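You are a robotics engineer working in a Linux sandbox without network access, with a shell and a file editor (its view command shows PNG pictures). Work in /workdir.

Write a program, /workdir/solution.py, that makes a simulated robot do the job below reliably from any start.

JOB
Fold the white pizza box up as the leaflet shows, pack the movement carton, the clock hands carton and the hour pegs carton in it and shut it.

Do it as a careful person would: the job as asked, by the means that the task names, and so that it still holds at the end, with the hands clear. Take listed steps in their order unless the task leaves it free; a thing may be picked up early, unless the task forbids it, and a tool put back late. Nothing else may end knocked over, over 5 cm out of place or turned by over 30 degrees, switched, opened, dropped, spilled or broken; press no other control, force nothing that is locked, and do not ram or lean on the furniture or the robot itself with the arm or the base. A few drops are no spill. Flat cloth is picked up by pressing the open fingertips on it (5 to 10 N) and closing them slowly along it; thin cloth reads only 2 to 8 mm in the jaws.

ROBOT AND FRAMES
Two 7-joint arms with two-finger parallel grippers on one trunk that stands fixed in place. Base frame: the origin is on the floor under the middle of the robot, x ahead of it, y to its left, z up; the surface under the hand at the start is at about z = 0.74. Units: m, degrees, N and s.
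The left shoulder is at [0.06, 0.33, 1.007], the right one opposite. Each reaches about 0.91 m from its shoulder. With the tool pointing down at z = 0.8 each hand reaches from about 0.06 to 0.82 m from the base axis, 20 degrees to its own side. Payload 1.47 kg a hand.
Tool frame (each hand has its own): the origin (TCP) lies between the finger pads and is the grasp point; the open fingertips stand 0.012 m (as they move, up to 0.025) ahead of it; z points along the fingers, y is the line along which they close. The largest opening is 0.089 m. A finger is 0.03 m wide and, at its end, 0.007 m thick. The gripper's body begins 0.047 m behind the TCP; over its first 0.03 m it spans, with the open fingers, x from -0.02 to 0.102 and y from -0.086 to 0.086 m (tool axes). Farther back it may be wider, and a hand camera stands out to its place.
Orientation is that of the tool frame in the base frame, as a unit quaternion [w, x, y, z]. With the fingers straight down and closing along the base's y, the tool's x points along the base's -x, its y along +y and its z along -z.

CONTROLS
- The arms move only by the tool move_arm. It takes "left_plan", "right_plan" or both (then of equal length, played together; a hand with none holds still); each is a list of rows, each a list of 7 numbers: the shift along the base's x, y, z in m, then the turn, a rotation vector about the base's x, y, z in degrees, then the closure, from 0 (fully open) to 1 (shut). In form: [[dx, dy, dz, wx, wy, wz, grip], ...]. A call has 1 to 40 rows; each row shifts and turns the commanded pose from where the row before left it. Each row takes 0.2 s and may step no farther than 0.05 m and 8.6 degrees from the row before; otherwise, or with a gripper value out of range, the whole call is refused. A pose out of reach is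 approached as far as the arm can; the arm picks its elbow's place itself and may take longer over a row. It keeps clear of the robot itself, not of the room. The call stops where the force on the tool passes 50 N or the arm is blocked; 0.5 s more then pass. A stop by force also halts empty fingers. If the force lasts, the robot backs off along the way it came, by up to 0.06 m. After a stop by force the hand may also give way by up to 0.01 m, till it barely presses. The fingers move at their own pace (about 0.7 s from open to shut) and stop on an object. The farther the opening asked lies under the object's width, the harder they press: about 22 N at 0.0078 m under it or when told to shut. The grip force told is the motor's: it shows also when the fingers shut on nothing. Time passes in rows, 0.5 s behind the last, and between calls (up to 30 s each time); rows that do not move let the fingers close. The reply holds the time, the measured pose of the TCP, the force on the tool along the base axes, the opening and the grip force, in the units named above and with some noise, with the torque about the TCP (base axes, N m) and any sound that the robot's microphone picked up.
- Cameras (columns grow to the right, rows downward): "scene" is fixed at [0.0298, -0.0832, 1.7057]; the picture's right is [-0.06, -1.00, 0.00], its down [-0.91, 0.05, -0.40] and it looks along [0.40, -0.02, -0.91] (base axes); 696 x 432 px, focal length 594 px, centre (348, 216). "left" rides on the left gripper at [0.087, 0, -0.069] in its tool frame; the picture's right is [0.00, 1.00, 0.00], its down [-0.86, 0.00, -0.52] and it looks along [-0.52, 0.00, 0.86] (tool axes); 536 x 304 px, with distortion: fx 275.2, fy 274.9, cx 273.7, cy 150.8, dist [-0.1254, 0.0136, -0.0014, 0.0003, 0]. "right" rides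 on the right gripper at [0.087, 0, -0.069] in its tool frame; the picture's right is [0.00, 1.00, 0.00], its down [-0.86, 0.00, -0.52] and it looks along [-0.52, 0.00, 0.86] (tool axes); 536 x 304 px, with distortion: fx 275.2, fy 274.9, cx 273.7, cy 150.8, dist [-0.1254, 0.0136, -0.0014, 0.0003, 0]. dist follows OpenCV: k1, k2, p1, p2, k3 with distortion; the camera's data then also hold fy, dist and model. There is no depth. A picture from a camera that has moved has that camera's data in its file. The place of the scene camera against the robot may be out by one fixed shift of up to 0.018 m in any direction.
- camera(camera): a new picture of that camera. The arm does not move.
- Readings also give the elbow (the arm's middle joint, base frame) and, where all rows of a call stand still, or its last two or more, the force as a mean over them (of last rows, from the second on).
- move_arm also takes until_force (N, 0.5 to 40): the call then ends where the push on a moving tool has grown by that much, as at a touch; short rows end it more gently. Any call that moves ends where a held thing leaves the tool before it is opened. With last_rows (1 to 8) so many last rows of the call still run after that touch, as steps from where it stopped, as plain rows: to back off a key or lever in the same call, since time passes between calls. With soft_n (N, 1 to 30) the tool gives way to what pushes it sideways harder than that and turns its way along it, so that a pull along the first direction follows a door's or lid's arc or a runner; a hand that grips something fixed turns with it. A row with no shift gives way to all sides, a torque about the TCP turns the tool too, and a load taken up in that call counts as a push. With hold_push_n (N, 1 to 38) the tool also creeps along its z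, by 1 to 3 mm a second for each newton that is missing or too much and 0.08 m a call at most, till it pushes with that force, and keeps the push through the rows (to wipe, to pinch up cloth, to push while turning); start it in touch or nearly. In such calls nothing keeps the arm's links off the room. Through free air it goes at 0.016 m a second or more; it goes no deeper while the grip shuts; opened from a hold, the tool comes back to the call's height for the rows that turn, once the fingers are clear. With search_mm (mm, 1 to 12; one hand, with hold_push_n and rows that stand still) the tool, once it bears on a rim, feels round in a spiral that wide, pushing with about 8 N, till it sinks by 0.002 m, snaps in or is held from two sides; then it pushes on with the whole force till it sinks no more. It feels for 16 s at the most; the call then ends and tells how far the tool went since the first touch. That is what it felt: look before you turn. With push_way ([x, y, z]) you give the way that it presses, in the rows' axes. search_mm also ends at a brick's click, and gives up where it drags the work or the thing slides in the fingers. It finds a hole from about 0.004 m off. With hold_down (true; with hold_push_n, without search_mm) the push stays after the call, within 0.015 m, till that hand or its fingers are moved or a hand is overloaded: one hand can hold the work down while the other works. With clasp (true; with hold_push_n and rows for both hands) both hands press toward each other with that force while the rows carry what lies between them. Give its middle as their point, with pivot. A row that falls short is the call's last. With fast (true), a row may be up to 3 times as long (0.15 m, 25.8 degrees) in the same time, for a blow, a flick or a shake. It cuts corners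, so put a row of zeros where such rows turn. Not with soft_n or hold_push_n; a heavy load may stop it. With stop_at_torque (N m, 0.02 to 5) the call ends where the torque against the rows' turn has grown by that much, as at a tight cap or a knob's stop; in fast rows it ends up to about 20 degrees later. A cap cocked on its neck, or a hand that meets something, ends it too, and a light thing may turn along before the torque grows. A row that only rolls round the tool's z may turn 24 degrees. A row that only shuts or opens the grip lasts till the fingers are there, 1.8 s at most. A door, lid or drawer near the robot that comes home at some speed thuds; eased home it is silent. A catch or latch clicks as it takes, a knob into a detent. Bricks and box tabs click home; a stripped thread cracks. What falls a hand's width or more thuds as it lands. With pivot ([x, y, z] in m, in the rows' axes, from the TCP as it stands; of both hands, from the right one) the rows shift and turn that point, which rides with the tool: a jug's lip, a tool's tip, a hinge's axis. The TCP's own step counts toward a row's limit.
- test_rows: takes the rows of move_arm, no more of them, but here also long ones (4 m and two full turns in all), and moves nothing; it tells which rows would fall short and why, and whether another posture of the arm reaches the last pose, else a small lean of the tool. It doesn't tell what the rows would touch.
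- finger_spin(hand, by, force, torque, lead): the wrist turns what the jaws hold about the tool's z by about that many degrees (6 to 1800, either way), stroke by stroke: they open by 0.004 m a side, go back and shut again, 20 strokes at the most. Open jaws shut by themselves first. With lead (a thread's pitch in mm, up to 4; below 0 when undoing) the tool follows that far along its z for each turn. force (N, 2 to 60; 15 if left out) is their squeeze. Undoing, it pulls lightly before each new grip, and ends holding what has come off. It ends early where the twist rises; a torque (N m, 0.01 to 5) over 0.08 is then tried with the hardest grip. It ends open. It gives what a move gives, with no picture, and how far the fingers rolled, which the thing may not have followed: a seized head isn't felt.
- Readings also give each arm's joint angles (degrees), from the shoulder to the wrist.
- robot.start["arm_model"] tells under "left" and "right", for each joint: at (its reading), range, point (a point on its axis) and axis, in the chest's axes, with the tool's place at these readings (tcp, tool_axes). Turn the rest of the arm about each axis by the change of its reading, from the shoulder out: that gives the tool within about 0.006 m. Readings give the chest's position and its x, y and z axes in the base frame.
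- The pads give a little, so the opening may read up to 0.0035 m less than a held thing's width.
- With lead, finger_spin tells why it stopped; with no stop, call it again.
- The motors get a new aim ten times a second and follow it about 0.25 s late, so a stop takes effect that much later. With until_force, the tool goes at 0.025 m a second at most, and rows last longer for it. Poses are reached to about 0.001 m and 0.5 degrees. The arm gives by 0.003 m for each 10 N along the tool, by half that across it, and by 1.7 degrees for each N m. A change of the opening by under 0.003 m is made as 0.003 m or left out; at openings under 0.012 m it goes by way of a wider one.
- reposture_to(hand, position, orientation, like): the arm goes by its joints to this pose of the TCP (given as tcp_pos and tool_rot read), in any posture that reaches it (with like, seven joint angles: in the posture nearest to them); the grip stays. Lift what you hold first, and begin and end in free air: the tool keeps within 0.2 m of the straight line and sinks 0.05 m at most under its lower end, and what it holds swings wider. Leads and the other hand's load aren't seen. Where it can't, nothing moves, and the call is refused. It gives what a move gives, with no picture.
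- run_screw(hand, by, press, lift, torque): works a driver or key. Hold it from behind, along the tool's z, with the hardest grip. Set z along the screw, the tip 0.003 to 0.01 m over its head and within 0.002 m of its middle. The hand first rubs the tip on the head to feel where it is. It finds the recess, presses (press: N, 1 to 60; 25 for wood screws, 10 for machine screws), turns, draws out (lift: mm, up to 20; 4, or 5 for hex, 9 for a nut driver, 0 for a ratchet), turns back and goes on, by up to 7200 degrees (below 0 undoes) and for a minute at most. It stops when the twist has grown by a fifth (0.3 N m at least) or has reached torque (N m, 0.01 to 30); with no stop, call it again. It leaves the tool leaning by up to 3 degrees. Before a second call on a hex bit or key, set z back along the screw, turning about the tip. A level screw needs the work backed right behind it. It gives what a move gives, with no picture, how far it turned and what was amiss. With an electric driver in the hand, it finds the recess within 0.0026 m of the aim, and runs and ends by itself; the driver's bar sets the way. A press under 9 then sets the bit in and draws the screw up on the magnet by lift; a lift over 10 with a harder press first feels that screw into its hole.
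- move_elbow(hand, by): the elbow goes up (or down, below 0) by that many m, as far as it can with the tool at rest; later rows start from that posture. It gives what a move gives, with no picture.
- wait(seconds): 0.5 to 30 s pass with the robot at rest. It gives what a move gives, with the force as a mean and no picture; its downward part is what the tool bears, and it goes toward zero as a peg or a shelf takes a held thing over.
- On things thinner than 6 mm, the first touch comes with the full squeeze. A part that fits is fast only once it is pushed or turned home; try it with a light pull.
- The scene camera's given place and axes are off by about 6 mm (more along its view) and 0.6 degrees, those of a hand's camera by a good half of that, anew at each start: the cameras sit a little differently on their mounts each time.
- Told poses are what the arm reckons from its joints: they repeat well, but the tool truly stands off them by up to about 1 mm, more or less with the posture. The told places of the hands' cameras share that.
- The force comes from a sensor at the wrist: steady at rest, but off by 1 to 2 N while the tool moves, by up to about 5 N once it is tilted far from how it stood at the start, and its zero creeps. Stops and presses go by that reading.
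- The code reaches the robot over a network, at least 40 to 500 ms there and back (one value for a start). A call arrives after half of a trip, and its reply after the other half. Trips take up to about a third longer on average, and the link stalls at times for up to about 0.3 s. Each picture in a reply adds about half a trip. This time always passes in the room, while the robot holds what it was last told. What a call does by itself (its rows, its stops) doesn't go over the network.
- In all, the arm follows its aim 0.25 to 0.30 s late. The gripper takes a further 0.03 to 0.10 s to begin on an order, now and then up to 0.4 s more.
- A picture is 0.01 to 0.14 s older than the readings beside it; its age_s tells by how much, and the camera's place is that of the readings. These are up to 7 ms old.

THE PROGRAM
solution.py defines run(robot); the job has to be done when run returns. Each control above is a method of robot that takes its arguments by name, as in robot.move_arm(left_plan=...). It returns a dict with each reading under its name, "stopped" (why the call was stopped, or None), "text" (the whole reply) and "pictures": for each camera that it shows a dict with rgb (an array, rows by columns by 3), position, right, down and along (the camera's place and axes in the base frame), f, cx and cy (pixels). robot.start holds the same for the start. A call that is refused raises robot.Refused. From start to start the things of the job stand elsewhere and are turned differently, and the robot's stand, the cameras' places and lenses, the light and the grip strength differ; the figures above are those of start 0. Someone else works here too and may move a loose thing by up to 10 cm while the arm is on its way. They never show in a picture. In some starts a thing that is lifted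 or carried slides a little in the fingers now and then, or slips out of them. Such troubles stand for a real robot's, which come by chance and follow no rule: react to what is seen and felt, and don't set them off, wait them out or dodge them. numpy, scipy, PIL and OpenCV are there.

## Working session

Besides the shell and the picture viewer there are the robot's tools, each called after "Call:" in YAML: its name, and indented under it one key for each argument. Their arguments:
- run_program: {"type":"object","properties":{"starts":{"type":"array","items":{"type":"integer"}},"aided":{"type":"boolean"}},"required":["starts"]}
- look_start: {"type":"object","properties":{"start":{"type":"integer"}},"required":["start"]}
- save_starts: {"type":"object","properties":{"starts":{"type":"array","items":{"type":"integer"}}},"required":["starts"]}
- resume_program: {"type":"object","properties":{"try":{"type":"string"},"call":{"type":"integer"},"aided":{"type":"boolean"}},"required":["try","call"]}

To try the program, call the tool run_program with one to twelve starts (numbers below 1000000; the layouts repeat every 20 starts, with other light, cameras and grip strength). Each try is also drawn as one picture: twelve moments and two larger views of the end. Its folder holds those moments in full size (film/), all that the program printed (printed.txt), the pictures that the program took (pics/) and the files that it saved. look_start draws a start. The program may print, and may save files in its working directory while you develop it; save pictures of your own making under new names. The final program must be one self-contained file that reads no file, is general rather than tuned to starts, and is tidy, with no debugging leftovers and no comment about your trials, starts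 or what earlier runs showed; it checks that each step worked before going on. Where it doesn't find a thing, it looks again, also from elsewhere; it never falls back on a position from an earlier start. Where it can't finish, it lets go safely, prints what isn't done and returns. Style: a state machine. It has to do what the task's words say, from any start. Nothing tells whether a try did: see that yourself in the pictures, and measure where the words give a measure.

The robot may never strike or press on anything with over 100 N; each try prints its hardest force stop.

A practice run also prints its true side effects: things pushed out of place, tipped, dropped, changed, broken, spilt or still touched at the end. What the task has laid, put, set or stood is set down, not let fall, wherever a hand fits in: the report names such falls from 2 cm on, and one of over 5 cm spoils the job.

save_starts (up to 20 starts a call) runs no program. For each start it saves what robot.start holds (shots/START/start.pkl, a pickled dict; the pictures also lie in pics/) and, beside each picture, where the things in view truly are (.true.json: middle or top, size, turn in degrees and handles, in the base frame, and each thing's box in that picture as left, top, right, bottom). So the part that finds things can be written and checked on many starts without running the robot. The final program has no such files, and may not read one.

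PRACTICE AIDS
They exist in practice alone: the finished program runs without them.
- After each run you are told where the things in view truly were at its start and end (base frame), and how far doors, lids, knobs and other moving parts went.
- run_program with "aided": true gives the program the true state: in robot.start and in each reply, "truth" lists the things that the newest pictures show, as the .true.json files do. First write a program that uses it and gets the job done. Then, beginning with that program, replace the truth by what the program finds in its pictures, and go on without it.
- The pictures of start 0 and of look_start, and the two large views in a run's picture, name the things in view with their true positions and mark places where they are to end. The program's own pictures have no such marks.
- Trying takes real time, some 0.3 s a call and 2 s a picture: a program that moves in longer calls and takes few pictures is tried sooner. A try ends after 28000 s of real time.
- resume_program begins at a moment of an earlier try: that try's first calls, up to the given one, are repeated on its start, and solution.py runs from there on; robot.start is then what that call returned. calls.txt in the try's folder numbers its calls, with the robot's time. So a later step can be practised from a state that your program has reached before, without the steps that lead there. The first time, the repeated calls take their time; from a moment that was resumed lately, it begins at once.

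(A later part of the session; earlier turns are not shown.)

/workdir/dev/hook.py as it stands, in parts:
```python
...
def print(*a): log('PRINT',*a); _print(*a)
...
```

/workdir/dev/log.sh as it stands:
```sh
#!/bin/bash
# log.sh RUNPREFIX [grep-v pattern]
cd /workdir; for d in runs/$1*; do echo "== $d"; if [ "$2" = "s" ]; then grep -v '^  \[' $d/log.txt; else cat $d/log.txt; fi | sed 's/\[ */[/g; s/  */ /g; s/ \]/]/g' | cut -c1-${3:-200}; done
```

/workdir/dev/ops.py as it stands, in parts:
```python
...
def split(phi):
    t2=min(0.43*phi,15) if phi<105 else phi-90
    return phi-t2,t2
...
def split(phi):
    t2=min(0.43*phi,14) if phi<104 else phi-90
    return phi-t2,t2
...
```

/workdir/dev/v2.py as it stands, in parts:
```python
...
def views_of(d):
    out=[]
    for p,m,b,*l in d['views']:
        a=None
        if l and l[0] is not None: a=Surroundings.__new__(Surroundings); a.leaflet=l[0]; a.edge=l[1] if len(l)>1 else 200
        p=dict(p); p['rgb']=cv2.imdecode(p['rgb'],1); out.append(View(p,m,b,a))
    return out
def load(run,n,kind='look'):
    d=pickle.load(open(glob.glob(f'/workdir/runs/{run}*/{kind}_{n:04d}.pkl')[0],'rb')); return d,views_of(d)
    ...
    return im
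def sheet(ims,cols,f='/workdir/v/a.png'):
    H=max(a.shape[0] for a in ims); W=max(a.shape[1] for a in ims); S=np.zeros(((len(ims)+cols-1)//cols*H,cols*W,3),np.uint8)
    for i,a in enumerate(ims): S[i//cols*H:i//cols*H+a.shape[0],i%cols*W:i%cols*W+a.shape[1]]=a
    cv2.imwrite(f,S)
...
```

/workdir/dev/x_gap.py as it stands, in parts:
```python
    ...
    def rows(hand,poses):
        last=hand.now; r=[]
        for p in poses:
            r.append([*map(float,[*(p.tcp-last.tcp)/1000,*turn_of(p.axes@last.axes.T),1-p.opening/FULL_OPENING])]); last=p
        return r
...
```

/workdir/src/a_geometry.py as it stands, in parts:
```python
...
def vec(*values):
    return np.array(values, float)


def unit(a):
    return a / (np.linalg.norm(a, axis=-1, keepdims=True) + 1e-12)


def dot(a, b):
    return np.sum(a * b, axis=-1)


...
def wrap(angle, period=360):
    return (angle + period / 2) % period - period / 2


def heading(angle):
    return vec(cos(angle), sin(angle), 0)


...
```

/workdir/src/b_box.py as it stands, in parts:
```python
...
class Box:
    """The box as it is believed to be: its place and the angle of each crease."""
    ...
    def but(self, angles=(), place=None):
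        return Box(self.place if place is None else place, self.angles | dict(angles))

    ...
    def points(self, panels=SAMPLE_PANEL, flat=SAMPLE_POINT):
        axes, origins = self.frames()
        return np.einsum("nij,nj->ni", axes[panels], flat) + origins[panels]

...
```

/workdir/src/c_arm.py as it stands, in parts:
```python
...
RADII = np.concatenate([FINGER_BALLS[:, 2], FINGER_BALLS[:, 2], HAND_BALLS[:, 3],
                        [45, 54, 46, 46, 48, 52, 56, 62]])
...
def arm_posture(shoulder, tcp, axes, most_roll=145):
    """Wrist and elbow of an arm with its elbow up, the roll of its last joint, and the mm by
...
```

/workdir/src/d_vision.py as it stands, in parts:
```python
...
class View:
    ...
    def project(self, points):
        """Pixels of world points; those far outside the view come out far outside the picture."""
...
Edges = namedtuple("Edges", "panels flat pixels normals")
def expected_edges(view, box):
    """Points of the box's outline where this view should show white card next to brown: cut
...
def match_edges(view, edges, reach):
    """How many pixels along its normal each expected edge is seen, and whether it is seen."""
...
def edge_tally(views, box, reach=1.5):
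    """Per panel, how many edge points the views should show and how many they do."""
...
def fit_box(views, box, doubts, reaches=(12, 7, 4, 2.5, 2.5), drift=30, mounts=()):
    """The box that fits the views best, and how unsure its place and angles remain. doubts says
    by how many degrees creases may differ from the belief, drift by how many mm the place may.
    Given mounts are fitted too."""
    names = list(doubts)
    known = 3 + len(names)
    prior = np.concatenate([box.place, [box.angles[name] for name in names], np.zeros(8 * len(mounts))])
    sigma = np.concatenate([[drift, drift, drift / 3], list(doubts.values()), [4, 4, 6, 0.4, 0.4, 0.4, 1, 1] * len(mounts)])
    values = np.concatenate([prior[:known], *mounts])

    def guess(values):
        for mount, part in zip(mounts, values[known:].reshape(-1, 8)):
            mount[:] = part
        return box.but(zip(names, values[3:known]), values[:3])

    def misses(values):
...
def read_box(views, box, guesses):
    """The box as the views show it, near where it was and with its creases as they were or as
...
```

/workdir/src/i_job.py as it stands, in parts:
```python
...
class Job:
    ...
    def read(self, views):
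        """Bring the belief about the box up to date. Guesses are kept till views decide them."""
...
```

```bash
cd /workdir; export OMP_NUM_THREADS=1 OPENBLAS_NUM_THREADS=1; cat > dev/bundle.py <<'E'
import sys; sys.path.insert(0,'/workdir/dev')
from v2 import *
np.set_printoptions(precision=2)
run=sys.argv[1]; d0=glob.glob(f'/workdir/runs/{run}*')[0]
s=pickle.load(open(glob.glob(d0+'/survey_*.pkl')[0],'rb')); sv=views_of(s)
m0=[sv[0].mount.copy(),sv[1].mount.copy()]
groups=[]
st=pickle.load(open(d0+'/state_01.pkl','rb'))
groups.append((sv,Box(*st['box']),None))
for f in sorted(glob.glob(d0+'/look_*.pkl'))[:int(sys.argv[2])]:
    d=pickle.load(open(f,'rb'))
    if d['true']: groups.append((views_of(d),Box(*d['true']),d['true'][0]))
def which(v): return 0 if np.allclose(v.mount,m0[0]) else 1
for g in groups:
    for v in g[0]: v.h=which(v); v.f0=v.focal.copy(); v.c0=v.centre.copy(); v.d0=v.dist.copy()
for mode in ('mount','intr'):
    x=np.concatenate([m0[0],np.zeros(4),m0[1],np.zeros(4),np.zeros(3*len(groups))])
    sig=np.concatenate([[4,4,6,.4,.4,.4,1,1]+([.02,3,3,.02] if mode=='intr' else [1e-6]*4)]*2+[[30,30,10]]+[[1,1,.3]]*(len(groups)-1))
    def setx(x):
        out=[]
        for i,(vs,b,_) in enumerate(groups):
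            for v in vs:
                p=x[12*v.h:12*v.h+12]; v.mount=p[:8]; v.focal=v.f0*(1+p[8]); v.centre=v.c0+p[9:11]; v.dist=v.d0+vec(p[11],0,0,0,0)
            out.append(b.but(place=b.place+x[24+3*i:27+3*i]))
        return out
    for reach in (6,4,2.5,2.5):
        bs=setx(x); M=[]
        for i,(vs,_,_) in enumerate(groups):
            for v in vs:
                e=expected_edges(v,bs[i]); o,k=match_edges(v,e,reach); M.append((i,v,Edges(*(a[k] for a in e)),o[k],len(k)))
        def res(x):
            bs=setx(x)
            return np.concatenate([0.45*(dot(v.project(bs[i].points(e.panels,e.flat))-e.pixels,e.normals)-o) for i,v,e,o,_ in M]+[x/sig])
        r=least_squares(res,x,loss='soft_l1',f_scale=0.4,x_scale=sig,max_nfev=4); x=r.x
    print(mode,'rms px',np.sqrt(np.mean(r.fun[:-len(x)]**2))/0.45,'share',sum(len(m[3]) for m in M)/sum(m[4] for m in M))
    print(' L',m0[0],'->',x[:12]); print(' R',m0[1],'->',x[12:24]); print(' mean place err',x[27:].reshape(-1,3).mean(0),x[27:].reshape(-1,3).std(0))
E
time python3 dev/bundle.py 079_start26 23; time python3 dev/bundle.py 079_start25 16
```

```text
mount rms px 0.7018501721372097 share 0.8517096361309198
 L [-1.51  1.64  1.24 -0.35 -0.31 -0.11  0.98 -1.15] -> [-1.49 -0.77  3.91 -0.07 -0.21 -0.32  2.23 -2.07 -0.    0.    0.   -0.  ]
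 R [-0.16 -1.66  1.    0.15 -0.31 -0.17 -0.98  1.14] -> [ 0.43 -1.27 -0.76  0.17 -0.21 -0.31 -1.9  -1.14  0.   -0.    0.   -0.  ]
 mean place err [ 0.    0.09 -0.1 ] [0.42 0.71 0.13]
intr rms px 0.6655690073647236 share 0.8551094890510949
 L [-1.51  1.64  1.24 -0.35 -0.31 -0.11  0.98 -1.15] -> [-1.4  -0.76  6.74 -0.28 -0.57 -0.29  2.12 -1.92 -0.01  1.84 -0.88  0.  ]
 R [-0.16 -1.66  1.    0.15 -0.31 -0.17 -0.98  1.14] -> [ 0.13 -1.51 -2.38  0.45 -0.14 -0.3  -1.91 -1.08  0.01 -0.74  1.11 -0.  ]
 mean place err [-0.01  0.11 -0.07] [0.4  0.78 0.14]
mount rms px 0.546455534385976 share 0.9251412429378532
 L [ 2.32  3.98  6.34  0.06 -0.15 -0.44 -0.51 -0.97] -> [ 2.4   3.81  6.66  0.1  -0.11 -0.54 -1.42 -1.56  0.   -0.   -0.    0.  ]
 R [-0.21 -0.88  4.7   0.47 -0.22 -0.25  0.5   0.97] -> [ 0.32 -0.4   4.    0.47 -0.14 -0.24 -1.06  0.52  0.    0.    0.   -0.  ]
 mean place err [ 0.06 -0.02  0.05] [0.21 0.28 0.09]
intr rms px 0.5439042125536534 share 0.9293386093838327
 L [ 2.32  3.98  6.34  0.06 -0.15 -0.44 -0.51 -0.97] -> [ 2.31  3.49  5.99 -0.01 -0.05 -0.55 -1.46 -1.7   0.   -0.4  -0.88  0.  ]
 R [-0.21 -0.88  4.7   0.47 -0.22 -0.25  0.5   0.97] -> [ 0.25 -0.6   2.83  0.59 -0.12 -0.25 -1.11  0.65  0.01 -0.07  0.45 -0.  ]
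 mean place err [ 0.05 -0.04  0.03] [0.2 0.3 0.1]
real	1m22.402s
user	1m21.201s
sys	0m0.415s

real	0m46.529s
user	0m46.088s
sys	0m0.176s
```

```bash
cd /workdir; export OMP_NUM_THREADS=1 OPENBLAS_NUM_THREADS=1; python3 - <<'E'
import sys; sys.path.insert(0,'/workdir/dev')
from v2 import *
import v2
np.set_printoptions(precision=2)
src=open('/workdir/src/d_vision.py').read()
for run in ('079_start26','079_start25'):
  d0=glob.glob(f'/workdir/runs/{run}*')[0]
  for sg in ('1, 1]','2.5, 2.5]'):
    exec(src.replace('0.4, 0.4, 0.4, 1, 1]','0.4, 0.4, 0.4, '+sg),v2.__dict__)
    s=pickle.load(open(glob.glob(d0+'/survey_*.pkl')[0],'rb')); sv=v2.views_of(s)
    ms=[sv[0].mount,sv[1].mount]
    for m in ms: m[:]=0
    b=v2.fit_box(sv,Box(*s['box']),{}, (14, 10, 7, 4, 2.5, 2.5), mounts=ms)[0]
    print(run,sg,b.place,*ms)
    print([v2.fit_box([v],b,{},(3,2.5),5)[0].place-b.place for v in sv])
E
```

```text
079_start26 1, 1] [523.68 -75.81   6.18] [-1.51  1.65  1.23 -0.35 -0.31 -0.11  0.99 -1.15] [-0.16 -1.66  1.    0.15 -0.31 -0.17 -0.98  1.14]
[array([-0.19,  0.17, -0.13]), array([-0.69,  0.25, -0.23]), array([-0.06,  0.04, -0.04]), array([-0.06,  0.  , -0.23]), array([ 0.36,  0.2 , -0.02]), array([ 1.07, -0.32,  0.15]), array([-0.52,  0.16,  0.18]), array([ 1.48, -0.3 , -0.23]), array([-0.11, -0.15, -0.13]), array([ 0.45, -0.21, -0.07])]
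079_start26 2.5, 2.5] [523.52 -76.01   6.12] [-0.94  1.4   2.02 -0.37 -0.2  -0.17  1.56 -1.18] [ 0.06 -1.92  0.98  0.21 -0.27 -0.2  -1.53  1.16]
[array([-0.16, -0.03, -0.12]), array([-0.77,  0.15, -0.2 ]), array([ 0.06,  0.03, -0.1 ]), array([-0.12, -0.  , -0.21]), array([ 0.34,  0.44, -0.05]), array([ 1.14, -0.14,  0.17]), array([-0.16,  0.05,  0.08]), array([ 1.07, -0.03, -0.18]), array([-0.1, -0.3, -0.1]), array([ 0.22, -0.08, -0.03])]
079_start25 1, 1] [ 431.17 -135.67  -26.99] [ 2.32  3.98  6.34  0.06 -0.15 -0.44 -0.51 -0.96] [-0.24 -0.84  4.69  0.46 -0.23 -0.25  0.5   0.95]
[array([-0.1 ,  0.23, -0.07]), array([-0.32, -0.3 , -0.23]), array([-0.12,  0.04, -0.02]), array([-0.25, -0.08, -0.01]), array([ 0.61, -0.51,  0.03]), array([0.31, 0.07, 0.18]), array([0.13, 0.17, 0.03]), array([-0.62, -0.48,  0.15]), array([ 0.04,  0.04, -0.02]), array([-1.26, -0.1 ,  0.33])]
079_start25 2.5, 2.5] [ 431.08 -135.91  -26.97] [ 2.24  3.94  6.31  0.07 -0.17 -0.43 -0.68 -1.28] [-0.04 -0.65  4.73  0.43 -0.17 -0.21  0.65  1.25]
[array([-0.11,  0.23, -0.08]), array([-0.29, -0.18, -0.21]), array([-0.11,  0.02, -0.03]), array([-0.24, -0.03,  0.01]), array([ 0.63, -0.57,  0.02]), array([0.36, 0.13, 0.19]), array([0.07, 0.07, 0.03]), array([-0.29,  0.05,  0.13]), array([-0.02, -0.02, -0.02]), array([-1.22,  0.38,  0.33])]
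```

```bash
cd /workdir; export OMP_NUM_THREADS=1 OPENBLAS_NUM_THREADS=1; cat > dev/evalread.py <<'E'
import sys; sys.path.insert(0,'/workdir/dev')
import v2
from v2 import *
src=open('/workdir/src/d_vision.py').read()
for a,b in zip(sys.argv[4::2],sys.argv[5::2]):
    assert a in src,a; src=src.replace(a,b)
exec(src.replace('< 0.55:','< 0:').replace('< LEAST_SEEN:','< 0:'),v2.__dict__)
fs=sorted(glob.glob(f'/workdir/runs/{sys.argv[1]}*/look_*.pkl'))[::int(sys.argv[2])]; rng=np.random.default_rng(0); rows=[]
for f in fs:
    d=pickle.load(open(f,'rb'))
    if not d['true']: continue
    vs=v2.views_of(d); b0=Box(*d['box']); tb=Box(*d['true'])
    if sys.argv[3]=='moved':
        b0=b0.but(place=b0.place+heading(rng.uniform(0,360))*rng.uniform(15,100)+Z*rng.uniform(-8,8)); d['guesses']=[]; b0.angles=dict(d['got'][1]) if d['got'] else b0.angles
    b,lead=v2.read_box(vs,b0,d['guesses'])
    sh=[(lambda e,k:k.sum()/max(e.sum(),30))(*v2.edge_tally(vs,b,r)) for r in (2.5,4)]
    e=b.place-tb.place; ae=max(abs(b.angles[n]-tb.angles[n]) for n in (d['guesses'][0] if d['guesses'] else ['lid']))
    rows.append((np.hypot(*e[:2]),abs(wrap(e[2])),ae if lead>=4 else 0,*sh,v2.edge_tally(vs,b,2.5)[1].sum(),f[14:-4]))
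R=np.array([r[:-1] for r in rows]); good=R[:,0]<7
np.set_printoptions(precision=2)
print(len(R),'good',good.sum(),'err pct',np.percentile(R[good,0],[50,90,99]),'yaw',np.percentile(R[good,1],[50,90,99]),'angle',np.percentile(R[good,2],[50,90,97,100]))
print('good share2.5',np.percentile(R[good,3],[0,2,5,20,50]),'share4',np.percentile(R[good,4],[0,2,5,20,50]))
if (~good).any():
    for r in sorted((r for r in rows if r[0]>=7),key=lambda r:-r[3])[:12]: print('bad',np.array(r[:-1]),r[-1])
E
(time python3 dev/evalread.py 079 2 same) > /tmp/e1 2>&1 & (time python3 dev/evalread.py 079 2 moved) > /tmp/e2 2>&1; wait; cat /tmp/e1 /tmp/e2
```

```text
161 good 161 err pct [1.61 2.91 4.79] yaw [0.15 0.39 0.97] angle [ 0.    2.78 11.02 15.27]
good share2.5 [0.47 0.59 0.69 0.79 0.87] share4 [0.6  0.64 0.74 0.88 0.94]

real	2m32.034s
user	2m29.625s
sys	0m0.616s
161 good 43 err pct [1.71 3.23 4.73] yaw [0.13 0.36 1.3 ] angle [0.   0.08 0.1  0.1 ]
good share2.5 [0.34 0.45 0.67 0.78 0.87] share4 [0.41 0.53 0.77 0.86 0.94]
bad [ 8.31  0.22  0.    0.78  0.83 63.  ] 079_start20/look_0085
bad [52.76  1.27  0.    0.72  0.73 54.  ] 079_start29/look_0064
bad [27.56  1.06  0.    0.68  0.77 63.  ] 079_start22/look_0198
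bad [41.93  0.03  0.    0.63  0.81 53.  ] 079_start22/look_0304
bad [54.75  0.28  0.    0.62  0.68 33.  ] 079_start25/look_0070
bad [14.55  0.75  0.    0.62  0.6  37.  ] 079_start29/look_0141
bad [50.41  0.06  0.    0.53  0.57 43.  ] 079_start29/look_0175
bad [30.67  0.1   0.1   0.52  0.53 34.  ] 079_start22/look_0422
bad [ 37.62   0.02   0.     0.5    0.56 131.  ] 079_start29/look_0118
bad [33.2   0.03  0.    0.49  0.57 44.  ] 079_start24/look_0342
bad [37.73  0.04  0.    0.49  0.66 41.  ] 079_start29/look_0386
bad [48.29  0.1   0.    0.48  0.53 71.  ] 079_start29/look_0078

real	1m9.617s
user	1m7.546s
sys	0m0.777s
```

```bash
cd /workdir; for d in runs/079*; do echo "== $d"; sed -n '/STATE 1 /,/STATE 8 /p' $d/log.txt | awk '/^STATE/{s=$2; printf "\n S%s:",s} /LOOK.*lead/{ if (match($0,/(ns|fs) [0-9]+\/[0-9]+/)) printf " %s",substr($0,RSTART,RLENGTH)} /overbend.* r\[.* l\[|overbend.* l\[.* r\[/{printf " |"} /caught/{printf " CAUGHT"}' | tr -d '\n'; echo; done; grep -n overbend runs/079_start25/log.txt | sed 's/\[ */[/g; s/  */ /g' | cut -c1-120 | head -40
```

```text
== runs/079_start20
 S1: ns 54/54 | ns 87/86 S2: fs 54/52 | fs 88/87 fs 88/87 S3: ns 82/82 S4: fs 80/80 S5: CAUGHT S5: ns 89/88 ns 81/80 S6: fs 80/79 S7: S8:
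== runs/079_start22
 S1: ns 53/53 | ns 84/85 ns 84/85 S2: fs 54/54 | fs 87/85 S3: CAUGHT S3: ns 87/87 CAUGHT S3: ns 87/87 ns 80/80 S4: CAUGHT S4: fs 87/88 fs 81/81 S5: CAUGHT S5: fs 85/81 ns 79/78 S6: fs 83/81 S7: ns 83/88 S7: fs 80/88 S8:
== runs/079_start24
 S1: ns 51/52 | ns 90/91 S2: fs 52/52 fs 51/52 | fs 87/86 fs 86/86 S3: ns 84/84 S4: fs 84/84 S5: ns 86/85 S6: fs 83/84 S7: S8:
== runs/079_start25
 S1: ns 53/53 ns 53/53 | ns 87/88 ns 87/88 S2: fs 52/51 fs 52/51 | fs 84/85 fs 84/85 | fs 93/94 S3: CAUGHT S3: ns 91/92 CAUGHT S3: ns 92/92 CAUGHT
== runs/079_start26
 S1: ns 49/52 ns 53/52 | ns 89/89 S2: fs 51/51 fs 52/51 | fs 88/87 fs 88/87 S3: ns 81/83 S4: fs 80/82 fs 82/82 S5: ns 79/82 ns 84/82 S6: S6: S6:
== runs/079_start29
 S1: ns 53/53 | ns 86/86 S2: fs 52/53 fs 53/53 | fs 88/88 fs 88/88 S3: ns 79/80 S4: fs 79/80 S5: ns 83/81 S6: fs 75/80 S7: S8:
== runs/079_start31
 S1: S1: ns 50/52 | ns 89/89 S1: ns 89/89 S2: fs 53/52 fs 53/52 | fs 85/85 S3: CAUGHT S3: ns 95/93 CAUGHT S3: ns 95/93 CAUGHT
== runs/079_start34
 S1: ns 52/52 ns 52/52 | ns 87/88 ns 87/88 S2: fs 52/53 fs 53/53 | fs 86/88 S3: ns 86/85 S4: fs 83/84 S5: ns 82/83 S6: fs 80/81 S7: S8:
29: [45] 86 overbend l[-151.9 -0.9 75.2] F[-0. -0.1 0.2] w0
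31: [47] 92 overbend l[-75.5 -0.3 33.2] F[-2.9 -0.1 2.5] w0
32: [48] 93 overbend l[-71.7 -0.3 29.7] F[-4.7 0.6 6.6] w0
33: [49] 94 overbend l[-68.6 -0.4 26.5] F[-5.9 1.5 10.5] w0
34: [50] 95 overbend l[-66.2 -0.2 22.5] F[-7.7 3. 15.4] w0
35: [51] 96 overbend l[-64.1 -0.3 19.6] F[-2.6 0.6 12.3] w0
36: [52] 97 overbend l[-64. -0.4 19.2] F[-3.1 0.6 7. ] w0
37: [53] 101 overbend l[-63.9 -0.3 19.1] F[-3. 0.4 6.9] w0 r[43.7 -0.5 3.9] F[1.7 -2. 30.5] w0
38: [54] 103 overbend l[-110. 0.3 42.4] F[0.1 -0.5 2.9] w0
39: [55] 104 overbend l[-111.3 -0.2 86.6] F[0.3 0.4 0.4] w0
66: [86] 169 overbend r[151.9 0.9 75.4] F[0.1 0.3 0.4] w0
68: [88] 175 overbend r[77.4 1. 34.2] F[2.5 -0.4 3.4] w0
69: [89] 176 overbend r[72.8 0.9 30. ] F[1.8 0.3 4.6] w0
70: [90] 177 overbend r[70.7 1.1 27.6] F[2. -0.2 10.1] w0
71: [91] 178 overbend r[69. 1.3 24.1] F[2.7 0.2 13.6] w0
72: [92] 179 overbend r[67.2 1.4 21.3] F[2.4 -0.7 19. ] w0
73: [93] 180 overbend r[66.4 1.3 19.3] F[1.2 0.4 20.3] w0
74: [94] 181 overbend r[66.4 1.2 19.5] F[4.3 0.8 6.2] w0
75: [95] 186 overbend l[-43.2 38.1 3.4] F[-1.8 0.7 30.1] w0 r[66.4 1.2 19.7] F[4.3 0.8 6.3] w0
76: [96] 187 overbend r[110.9 -0.8 42.1] F[0.4 -0. 2. ] w0
77: [97] 188 overbend r[109.9 -0.9 86.8] F[0.2 0.2 0. ] w0
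81: [103] 203 overbend r[151.5 -0.1 74.9] F[0.1 0.4 0.3] w0
83: [105] 208 overbend r[76. 0.6 32.6] F[1.9 0.5 0.8] w0
84: [106] 210 overbend r[72.2 0.7 28.2] F[1.8 1.6 2.4] w0
85: [107] 211 overbend r[69.1 -0.6 24.4] F[2.3 0.2 6.1] w0
86: [108] 212 overbend r[67.2 -0.7 21.3] F[2. -1.8 11.4] w0
87: [109] 213 overbend r[64.6 -0.1 15.7] F[1. -3.6 12.8] w0
88: [110] 214 overbend r[64.8 -0.2 16.1] F[1.6 -0.5 8.4] w0
89: [111] 219 overbend l[-42. 37.8 3.4] F[-1.5 0.7 29.9] w0 r[64.8 -0.2 16.1] F[1.8 -0.4 8.2] w0
90: [112] 220 overbend r[109.6 1.3 43.6] F[0.1 -0. -0.1] w0
91: [113] 221 overbend r[109.8 0.9 88.6] F[0.1 0.3 0. ] w0
```

```bash
cd /workdir; dev/log.sh 079_start31 x 330 | sed -n '/STATE 1 /,/STATE 2 /p' | grep -vE 'get_under|lower_to|touch_down|come_down' | head -50; grep -h "other arm" runs/07*/log.txt | grep PRINT | cut -c1-200
```

```text
STATE 1 raise the near side try 1 call 20 t 38 04:23:47
 PLAN margin 24 box [477.6 -267.2 -18.] work left cam-90 lean0@-180 [-69. 0. 23.] hold right cam30 lean35@-60 [40. 0. 7.] 0.2s
 LOOK 24 seen 0.89 moved [-0.3 -0. -0.1] err 0.6 1.9 0.12 
 [28] 56 hold r[41.6 -3.5 3.9] F[-1. -1.9 29.7] w0
 LOOK 29 seen 0.90 moved [0.3 0.4 -0.1] err 0.2 2.1 -0.16 
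 [37] 72 lift_flap l[-67.4 -0.7 44.7] F[-4.3 -1.9 -1.1] w49
 [38] 74 lift_flap l[-67.4 -0.5 44.8] F[-3.3 -1.9 -0.7] w48 r[41.9 -3.9 3.9] F[0.8 -1.3 30.8] w0
 [39] 75 lift_flap l[-78.8 2.3 90.8] F[-0. 0.1 -0.1] w48
 [40] 76 check l[-135.5 0.3 116.8] F[0.4 0.1 -0.4] w0 left hand out of reach, approached as far as the arm can=row 2 (row 2: the arm would meet the other arm; short by 0.017 m and 3.0 degrees)
PRINT raise the near side: the left hand fell short in row 2 (row 2: the arm would meet the other arm; short by 0.017 m and 3.0 degrees)
 [41] 78 lift_off r[78.4 -74.4 124.2] F[-0.2 -0.3 0.1] w0
FAILED raise the near side
STATE 1 raise the near side try 2 call 41 t 78 04:24:43
 PLAN margin 24 box [477.6 -266.8 -18.2] work left cam-90 lean0@-180 [-69. 0. 23.] hold right cam30 lean35@-60 [40. -35. 7.] 0.2s
 LOOK 45 seen 0.91 lead 29 moved [0.8 -0.3 0.] err 1.0 2.1 -0.16 ns 50/52 nfe -0/0 nbe 0/0
 [49] 94 hold r[41.2 -37.5 3.8] F[-0.4 -1. 30.6] w0
 LOOK 50 seen 0.94 moved [-0.1 0.2 0.1] err 0.9 2.1 -0.07 
 [51] 96 overbend l[-151.3 0.2 75.4] F[0.1 -0.2 0.1] w0
 [53] 102 overbend l[-76.1 -1.4 33.9] F[-2.6 -0.5 2.4] w0
 [54] 103 overbend l[-72.4 -1. 31.] F[-3. -1.3 4.9] w0
 [55] 104 overbend l[-69.8 -1.1 28.2] F[-4.4 -0.9 8.1] w0
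 [56] 105 overbend l[-66.9 -1.2 24.8] F[-6.1 0.9 12.4] w0
 [57] 106 overbend l[-64.8 -1. 21.3] F[-5.1 0.3 15.9] w0
 [58] 108 overbend l[-62.6 -1.2 16.5] F[-0.8 -3. 13.2] w0
 [59] 108 overbend l[-62.7 -1.1 17.3] F[-0.8 -1.6 8.4] w0
 [60] 113 overbend l[-62.7 -1.1 17.3] F[-0.9 -1.4 8.2] w0 r[41.4 -37.7 3.8] F[0.1 -0.8 30.2] w0
 [61] 115 overbend l[-109.8 0. 42.9] F[0.3 0.8 3.5] w0
 [62] 116 overbend l[-110.5 -0. 84.9] F[0.3 -0. -0.1] w0
 [63] 117 check l[-151.6 0.1 125.4] F[0.4 0. -0.1] w0
 LOOK 64 seen 0.88 lead 3 moved [0. 0.2 0.] err 0.7 2.2 0.08 ns 89/89 nfe -30/-39 nbe -30/-39
 [65] 122 fly l[-114.2 0.2 135.7] F[0.3 0.1 -0.1] w0 left hand out of reach, approached as far as the arm can=row 10 (row 10: the arm would meet the other arm; short by 0.005 m and 7.0 degrees)
PRINT raise the near side: the left hand fell short in row 10 (row 10: the arm would meet the other arm; short by 0.005 m and 7.0 degrees)
 [66] 124 lift_off r[78. -109.1 123.4] F[-0. -0.2 -0.4] w0
FAILED raise the near side
STATE 1 raise the near side try 3 call 66 t 124 04:25:48
 PLAN margin 19 box [478.4 -266.7 -18.1] work left cam-90 lean0@-180 [-69. 0. 23.] hold right cam-120 lean35@-30 [40. -35. 7.] 0.1s
 LOOK 70 seen 0.89 lead 34 moved [-0.4 -0.3 -0.1] err 0.4 2.1 -0.03 ns 89/89 nfe -39/-39 nbe -30/-39
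 [74] 145 hold r[42.3 -36.4 3.7] F[-0.4 -0.7 30.1] w0
 LOOK 75 seen 0.93 moved [-0.4 0.2 -0.1] err 0.2 2.3 -0.18 nbe -30/-39
 [76] 147 lift_off r[108.1 -77.2 122.7] F[-0.2 -0.2 -0.2] w0
 DONE 76
STATE 2 raise the far side try 1 call 76 t 147 04:26:16
PRINT raise the near side: the left hand fell short in row 4 (row 4: the arm would meet the other arm; short by 0.004 m and 0.0 degrees)
PRINT backing off: the left hand fell short in row 1 (row 1: the arm would meet the other arm; short by 0.013 m and 0.0 degrees)
PRINT raise the near side: the left hand fell short in row 2 (row 2: the arm would meet the other arm; short by 0.017 m and 3.0 degrees)
PRINT raise the near side: the left hand fell short in row 10 (row 10: the arm would meet the other arm; short by 0.005 m and 7.0 degrees)
```

```bash
cd /workdir; export OMP_NUM_THREADS=1 OPENBLAS_NUM_THREADS=1; python3 - <<'E'
import sys; sys.path.insert(0,'/workdir/dev')
from v2 import *
for n in (29,50,64,75):
    d,vs=load('079_start31',n); B=d['views'][0][2]; N=len(RADII); L,R=B[:N],B[N:]
    g=np.linalg.norm(L[:,None,:3]-R[None,:,:3],axis=-1)-RADII[:,None]-RADII
    k=np.dstack(np.unravel_index(np.argsort(g.ravel())[:4],g.shape))[0]
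    print(n,[(int(i),int(j),round(g[i,j])) for i,j in k]); 
    if n==64: print(np.hstack([L,R])[8:])
E
grep -E '^ *(38|39|40|64|65) ' runs/079_start31/calls.txt | cut -c1-300
```

```text
29 [(12, 20, 0), (12, 19, 12), (12, 21, 20), (11, 19, 27)]
50 [(12, 20, 19), (12, 21, 31), (12, 19, 34), (11, 19, 49)]
64 [(12, 21, 16), (12, 20, 17), (12, 22, 39), (11, 20, 43)]
[[ 307.3 -211.3  241.7   38.   522.2 -404.    82.8   38. ]
 [ 360.6 -228.6  241.9   38.   512.8 -359.2  115.    38. ]
 [ 333.8 -220.   284.8   44.   521.8 -405.9  134.1   44. ]
 [ 333.7 -220.1  334.8   44.   526.8 -434.3  175.    44. ]
 [ 333.5 -220.3  384.8   48.   531.8 -462.7  215.8   48. ]
 [ 306.2 -305.5  229.5   30.   604.6 -357.2   90.6   30. ]
 [ 316.9 -272.3  269.6   24.   574.2 -386.7  122.7   24. ]
 [ 367.3 -136.7  396.5   45.   531.  -395.1  276.7   45. ]
 [ 318.3 -146.8  396.3   54.   490.2 -420.9  263.8   54. ]
 [ 301.7  -92.1  408.7   46.   450.9 -399.2  301.3   46. ]
 [ 285.1  -37.3  421.1   46.   411.6 -377.5  338.9   46. ]
 [ 268.4   17.4  433.5   48.   372.3 -355.8  376.4   48. ]
 [ 251.8   72.2  445.9   52.   333.  -334.   413.9   52. ]
 [ 235.2  126.9  458.3   56.   293.7 -312.3  451.4   56. ]
 [ 218.5  181.6  470.7   62.   254.4 -290.6  488.9   62. ]]
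75 [(12, 21, 3), (12, 20, 4), (12, 22, 27), (11, 20, 29)]
38 74.0 s wait
39 75.1 s move_arm
40 76.3 s move_arm
64 117.3 s camera
65 121.9 s move_arm
```

View /workdir/runs/079_start31/film.png

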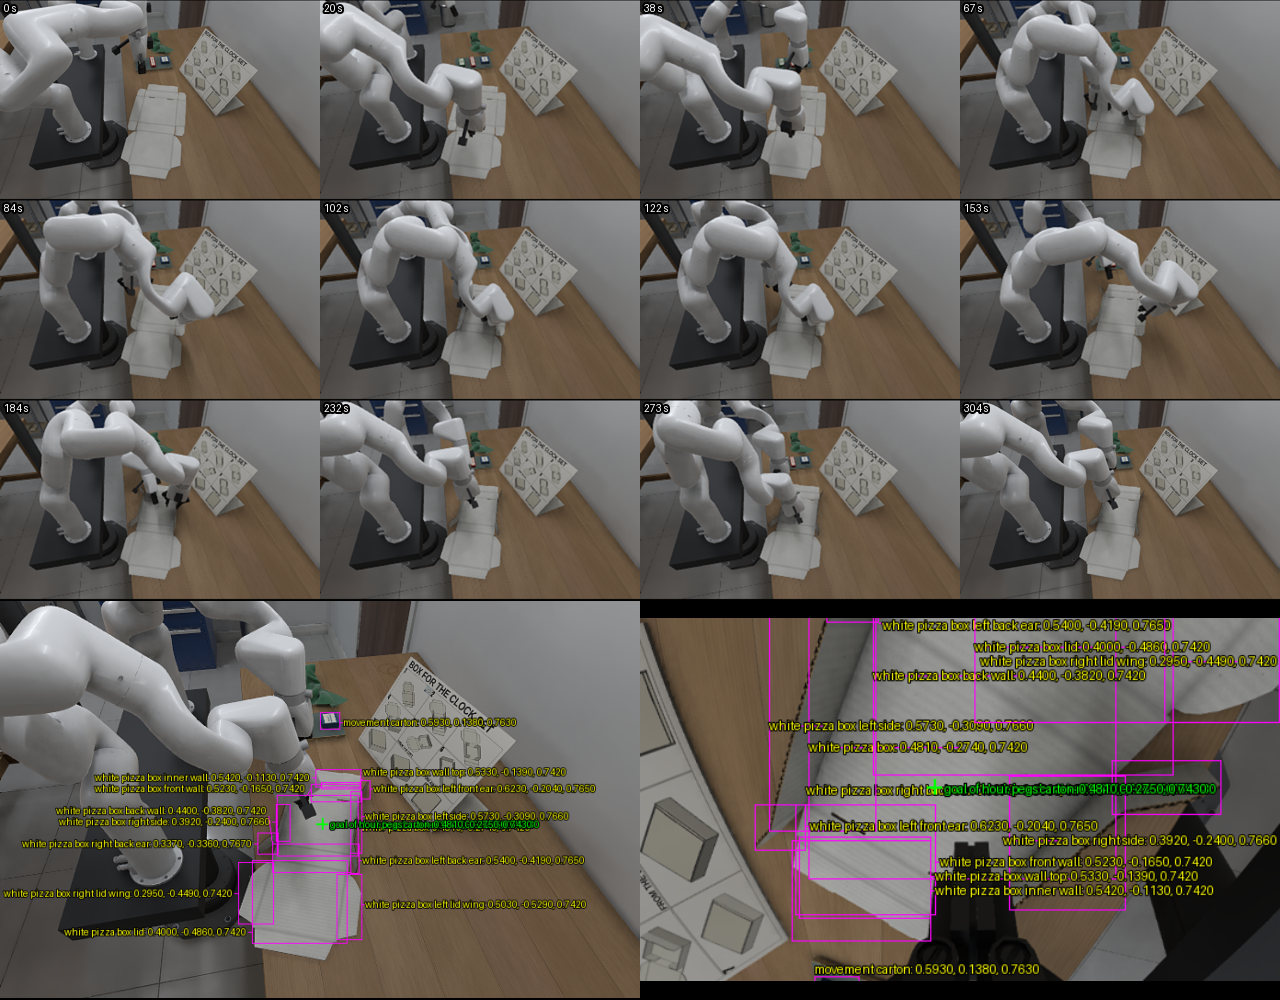

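```bash
cd /workdir; export OMP_NUM_THREADS=1 OPENBLAS_NUM_THREADS=1; cat > dev/elbow.py <<'E'
import sys; sys.path.insert(0,'/workdir/dev')
from v2 import *
rows=[];N=len(RADII)
for f in sorted(glob.glob('/workdir/runs/07[019]*/look_*.pkl')):
    d=pickle.load(open(f,'rb')); B=d['views'][0][2]
    if len(B)!=2*N: continue
    for h,sh in ((B[:N,:3],vec(60,330,267)),(B[N:,:3],vec(60,-330,267))):
        z=unit(h[10]-h[12]); y=unit(h[8]-h[9]); axes=np.column_stack([np.cross(y,z),y,z]); tcp=h[10]+135*z
        rows.append((sh,tcp,axes,h[16],h[-1]))
sh,tcp,axes,W,E=map(np.array,zip(*rows))
_,i=np.unique(np.round(np.hstack([tcp/15,axes[:,:,2]*20,sh])),axis=0,return_index=True); sh,tcp,axes,W,E=(a[i] for a in (sh,tcp,axes,W,E))
pickle.dump((sh,tcp,axes,W,E),open('/tmp/elb.pkl','wb'))
w,e,roll,slack=arm_posture(sh,tcp,axes)
way=unit(W-sh); up=unit(Z-way*way[:,2:]); side=np.cross(way,up)
sw=np.degrees(np.arctan2(dot(E-sh,side),dot(E-sh,up)))
lat=np.degrees(np.arcsin(dot(axes[:,:,2],unit(np.cross(Z,tcp-247*axes[:,:,2]-sh)))))
print(len(sh),'wrist err',np.percentile(np.linalg.norm(w-W,axis=1),[50,90,99]),'elbow err',np.percentile(np.linalg.norm(e-E,axis=1),[50,90,99]))
bearing=np.degrees(np.arctan2((W-sh)[:,1],(W-sh)[:,0])); span=np.linalg.norm(W-sh,axis=1)
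import matplotlib; matplotlib.use('Agg'); import matplotlib.pyplot as p
f,a=p.subplots(2,3,figsize=(13,7))
for k,s in enumerate((1,-1)):
    m=sh[:,1]*s>0
    for j,(x,c) in enumerate(((lat,bearing),(bearing,lat),(roll,lat))): a[k,j].scatter(x[m],sw[m],c=c[m],s=9,cmap='jet'); a[k,j].grid()
p.tight_layout(); p.savefig('/workdir/v/a.png',dpi=80)
E
python3 dev/elbow.py
```

```text
410 wrist err [13.3 42.2 65.7] elbow err [ 37.1 115.  313.6]Traceback (most recent call last):
  File "/workdir/dev/elbow.py", line 19, in <module>
    import matplotlib; matplotlib.use('Agg'); import matplotlib.pyplot as p
    ^^^^^^^^^^^^^^^^^
ModuleNotFoundError: No module named 'matplotlib'
```

```bash
cd /workdir; export OMP_NUM_THREADS=1 OPENBLAS_NUM_THREADS=1; python3 - <<'E'
s=open('dev/elbow.py').read().split('import matplotlib')[0]
s+='''
def scat(x,y,c,t):
    im=np.full((330,430,3),255,np.uint8); lo,hi=x.min(),x.max()
    for v in range(-60,61,20): cv2.line(im,(0,165-int(v*2.2)),(430,165-int(v*2.2)),(200,200,200) if v else (0,0,0),1)
    col=cv2.applyColorMap(np.uint8((c-c.min())/np.ptp(c)*255)[None],cv2.COLORMAP_JET)[0]
    for a,b,k in zip(x,y,col): cv2.circle(im,(int(15+(a-lo)/(hi-lo)*400),int(165-b*2.2)),3,tuple(map(int,k)),-1)
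    cv2.putText(im,f'{t} {lo:.0f}..{hi:.0f} c {c.min():.0f}..{c.max():.0f}',(4,14),0,0.5,(0,0,0),1); return im
ims=[]
for s in (1,-1):
    m=sh[:,1]*s>0
    for t,x,c in (('lat',lat,bearing),('bearing',bearing,lat),('roll',roll,lat)): ims.append(scat(x[m],sw[m],c[m],t))
sheet(ims,3)
'''
open('dev/elbow.py','w').write(s)
E
python3 dev/elbow.py
```

```text
410 wrist err [13.3 42.2 65.7] elbow err [ 37.1 115.  313.6]
```

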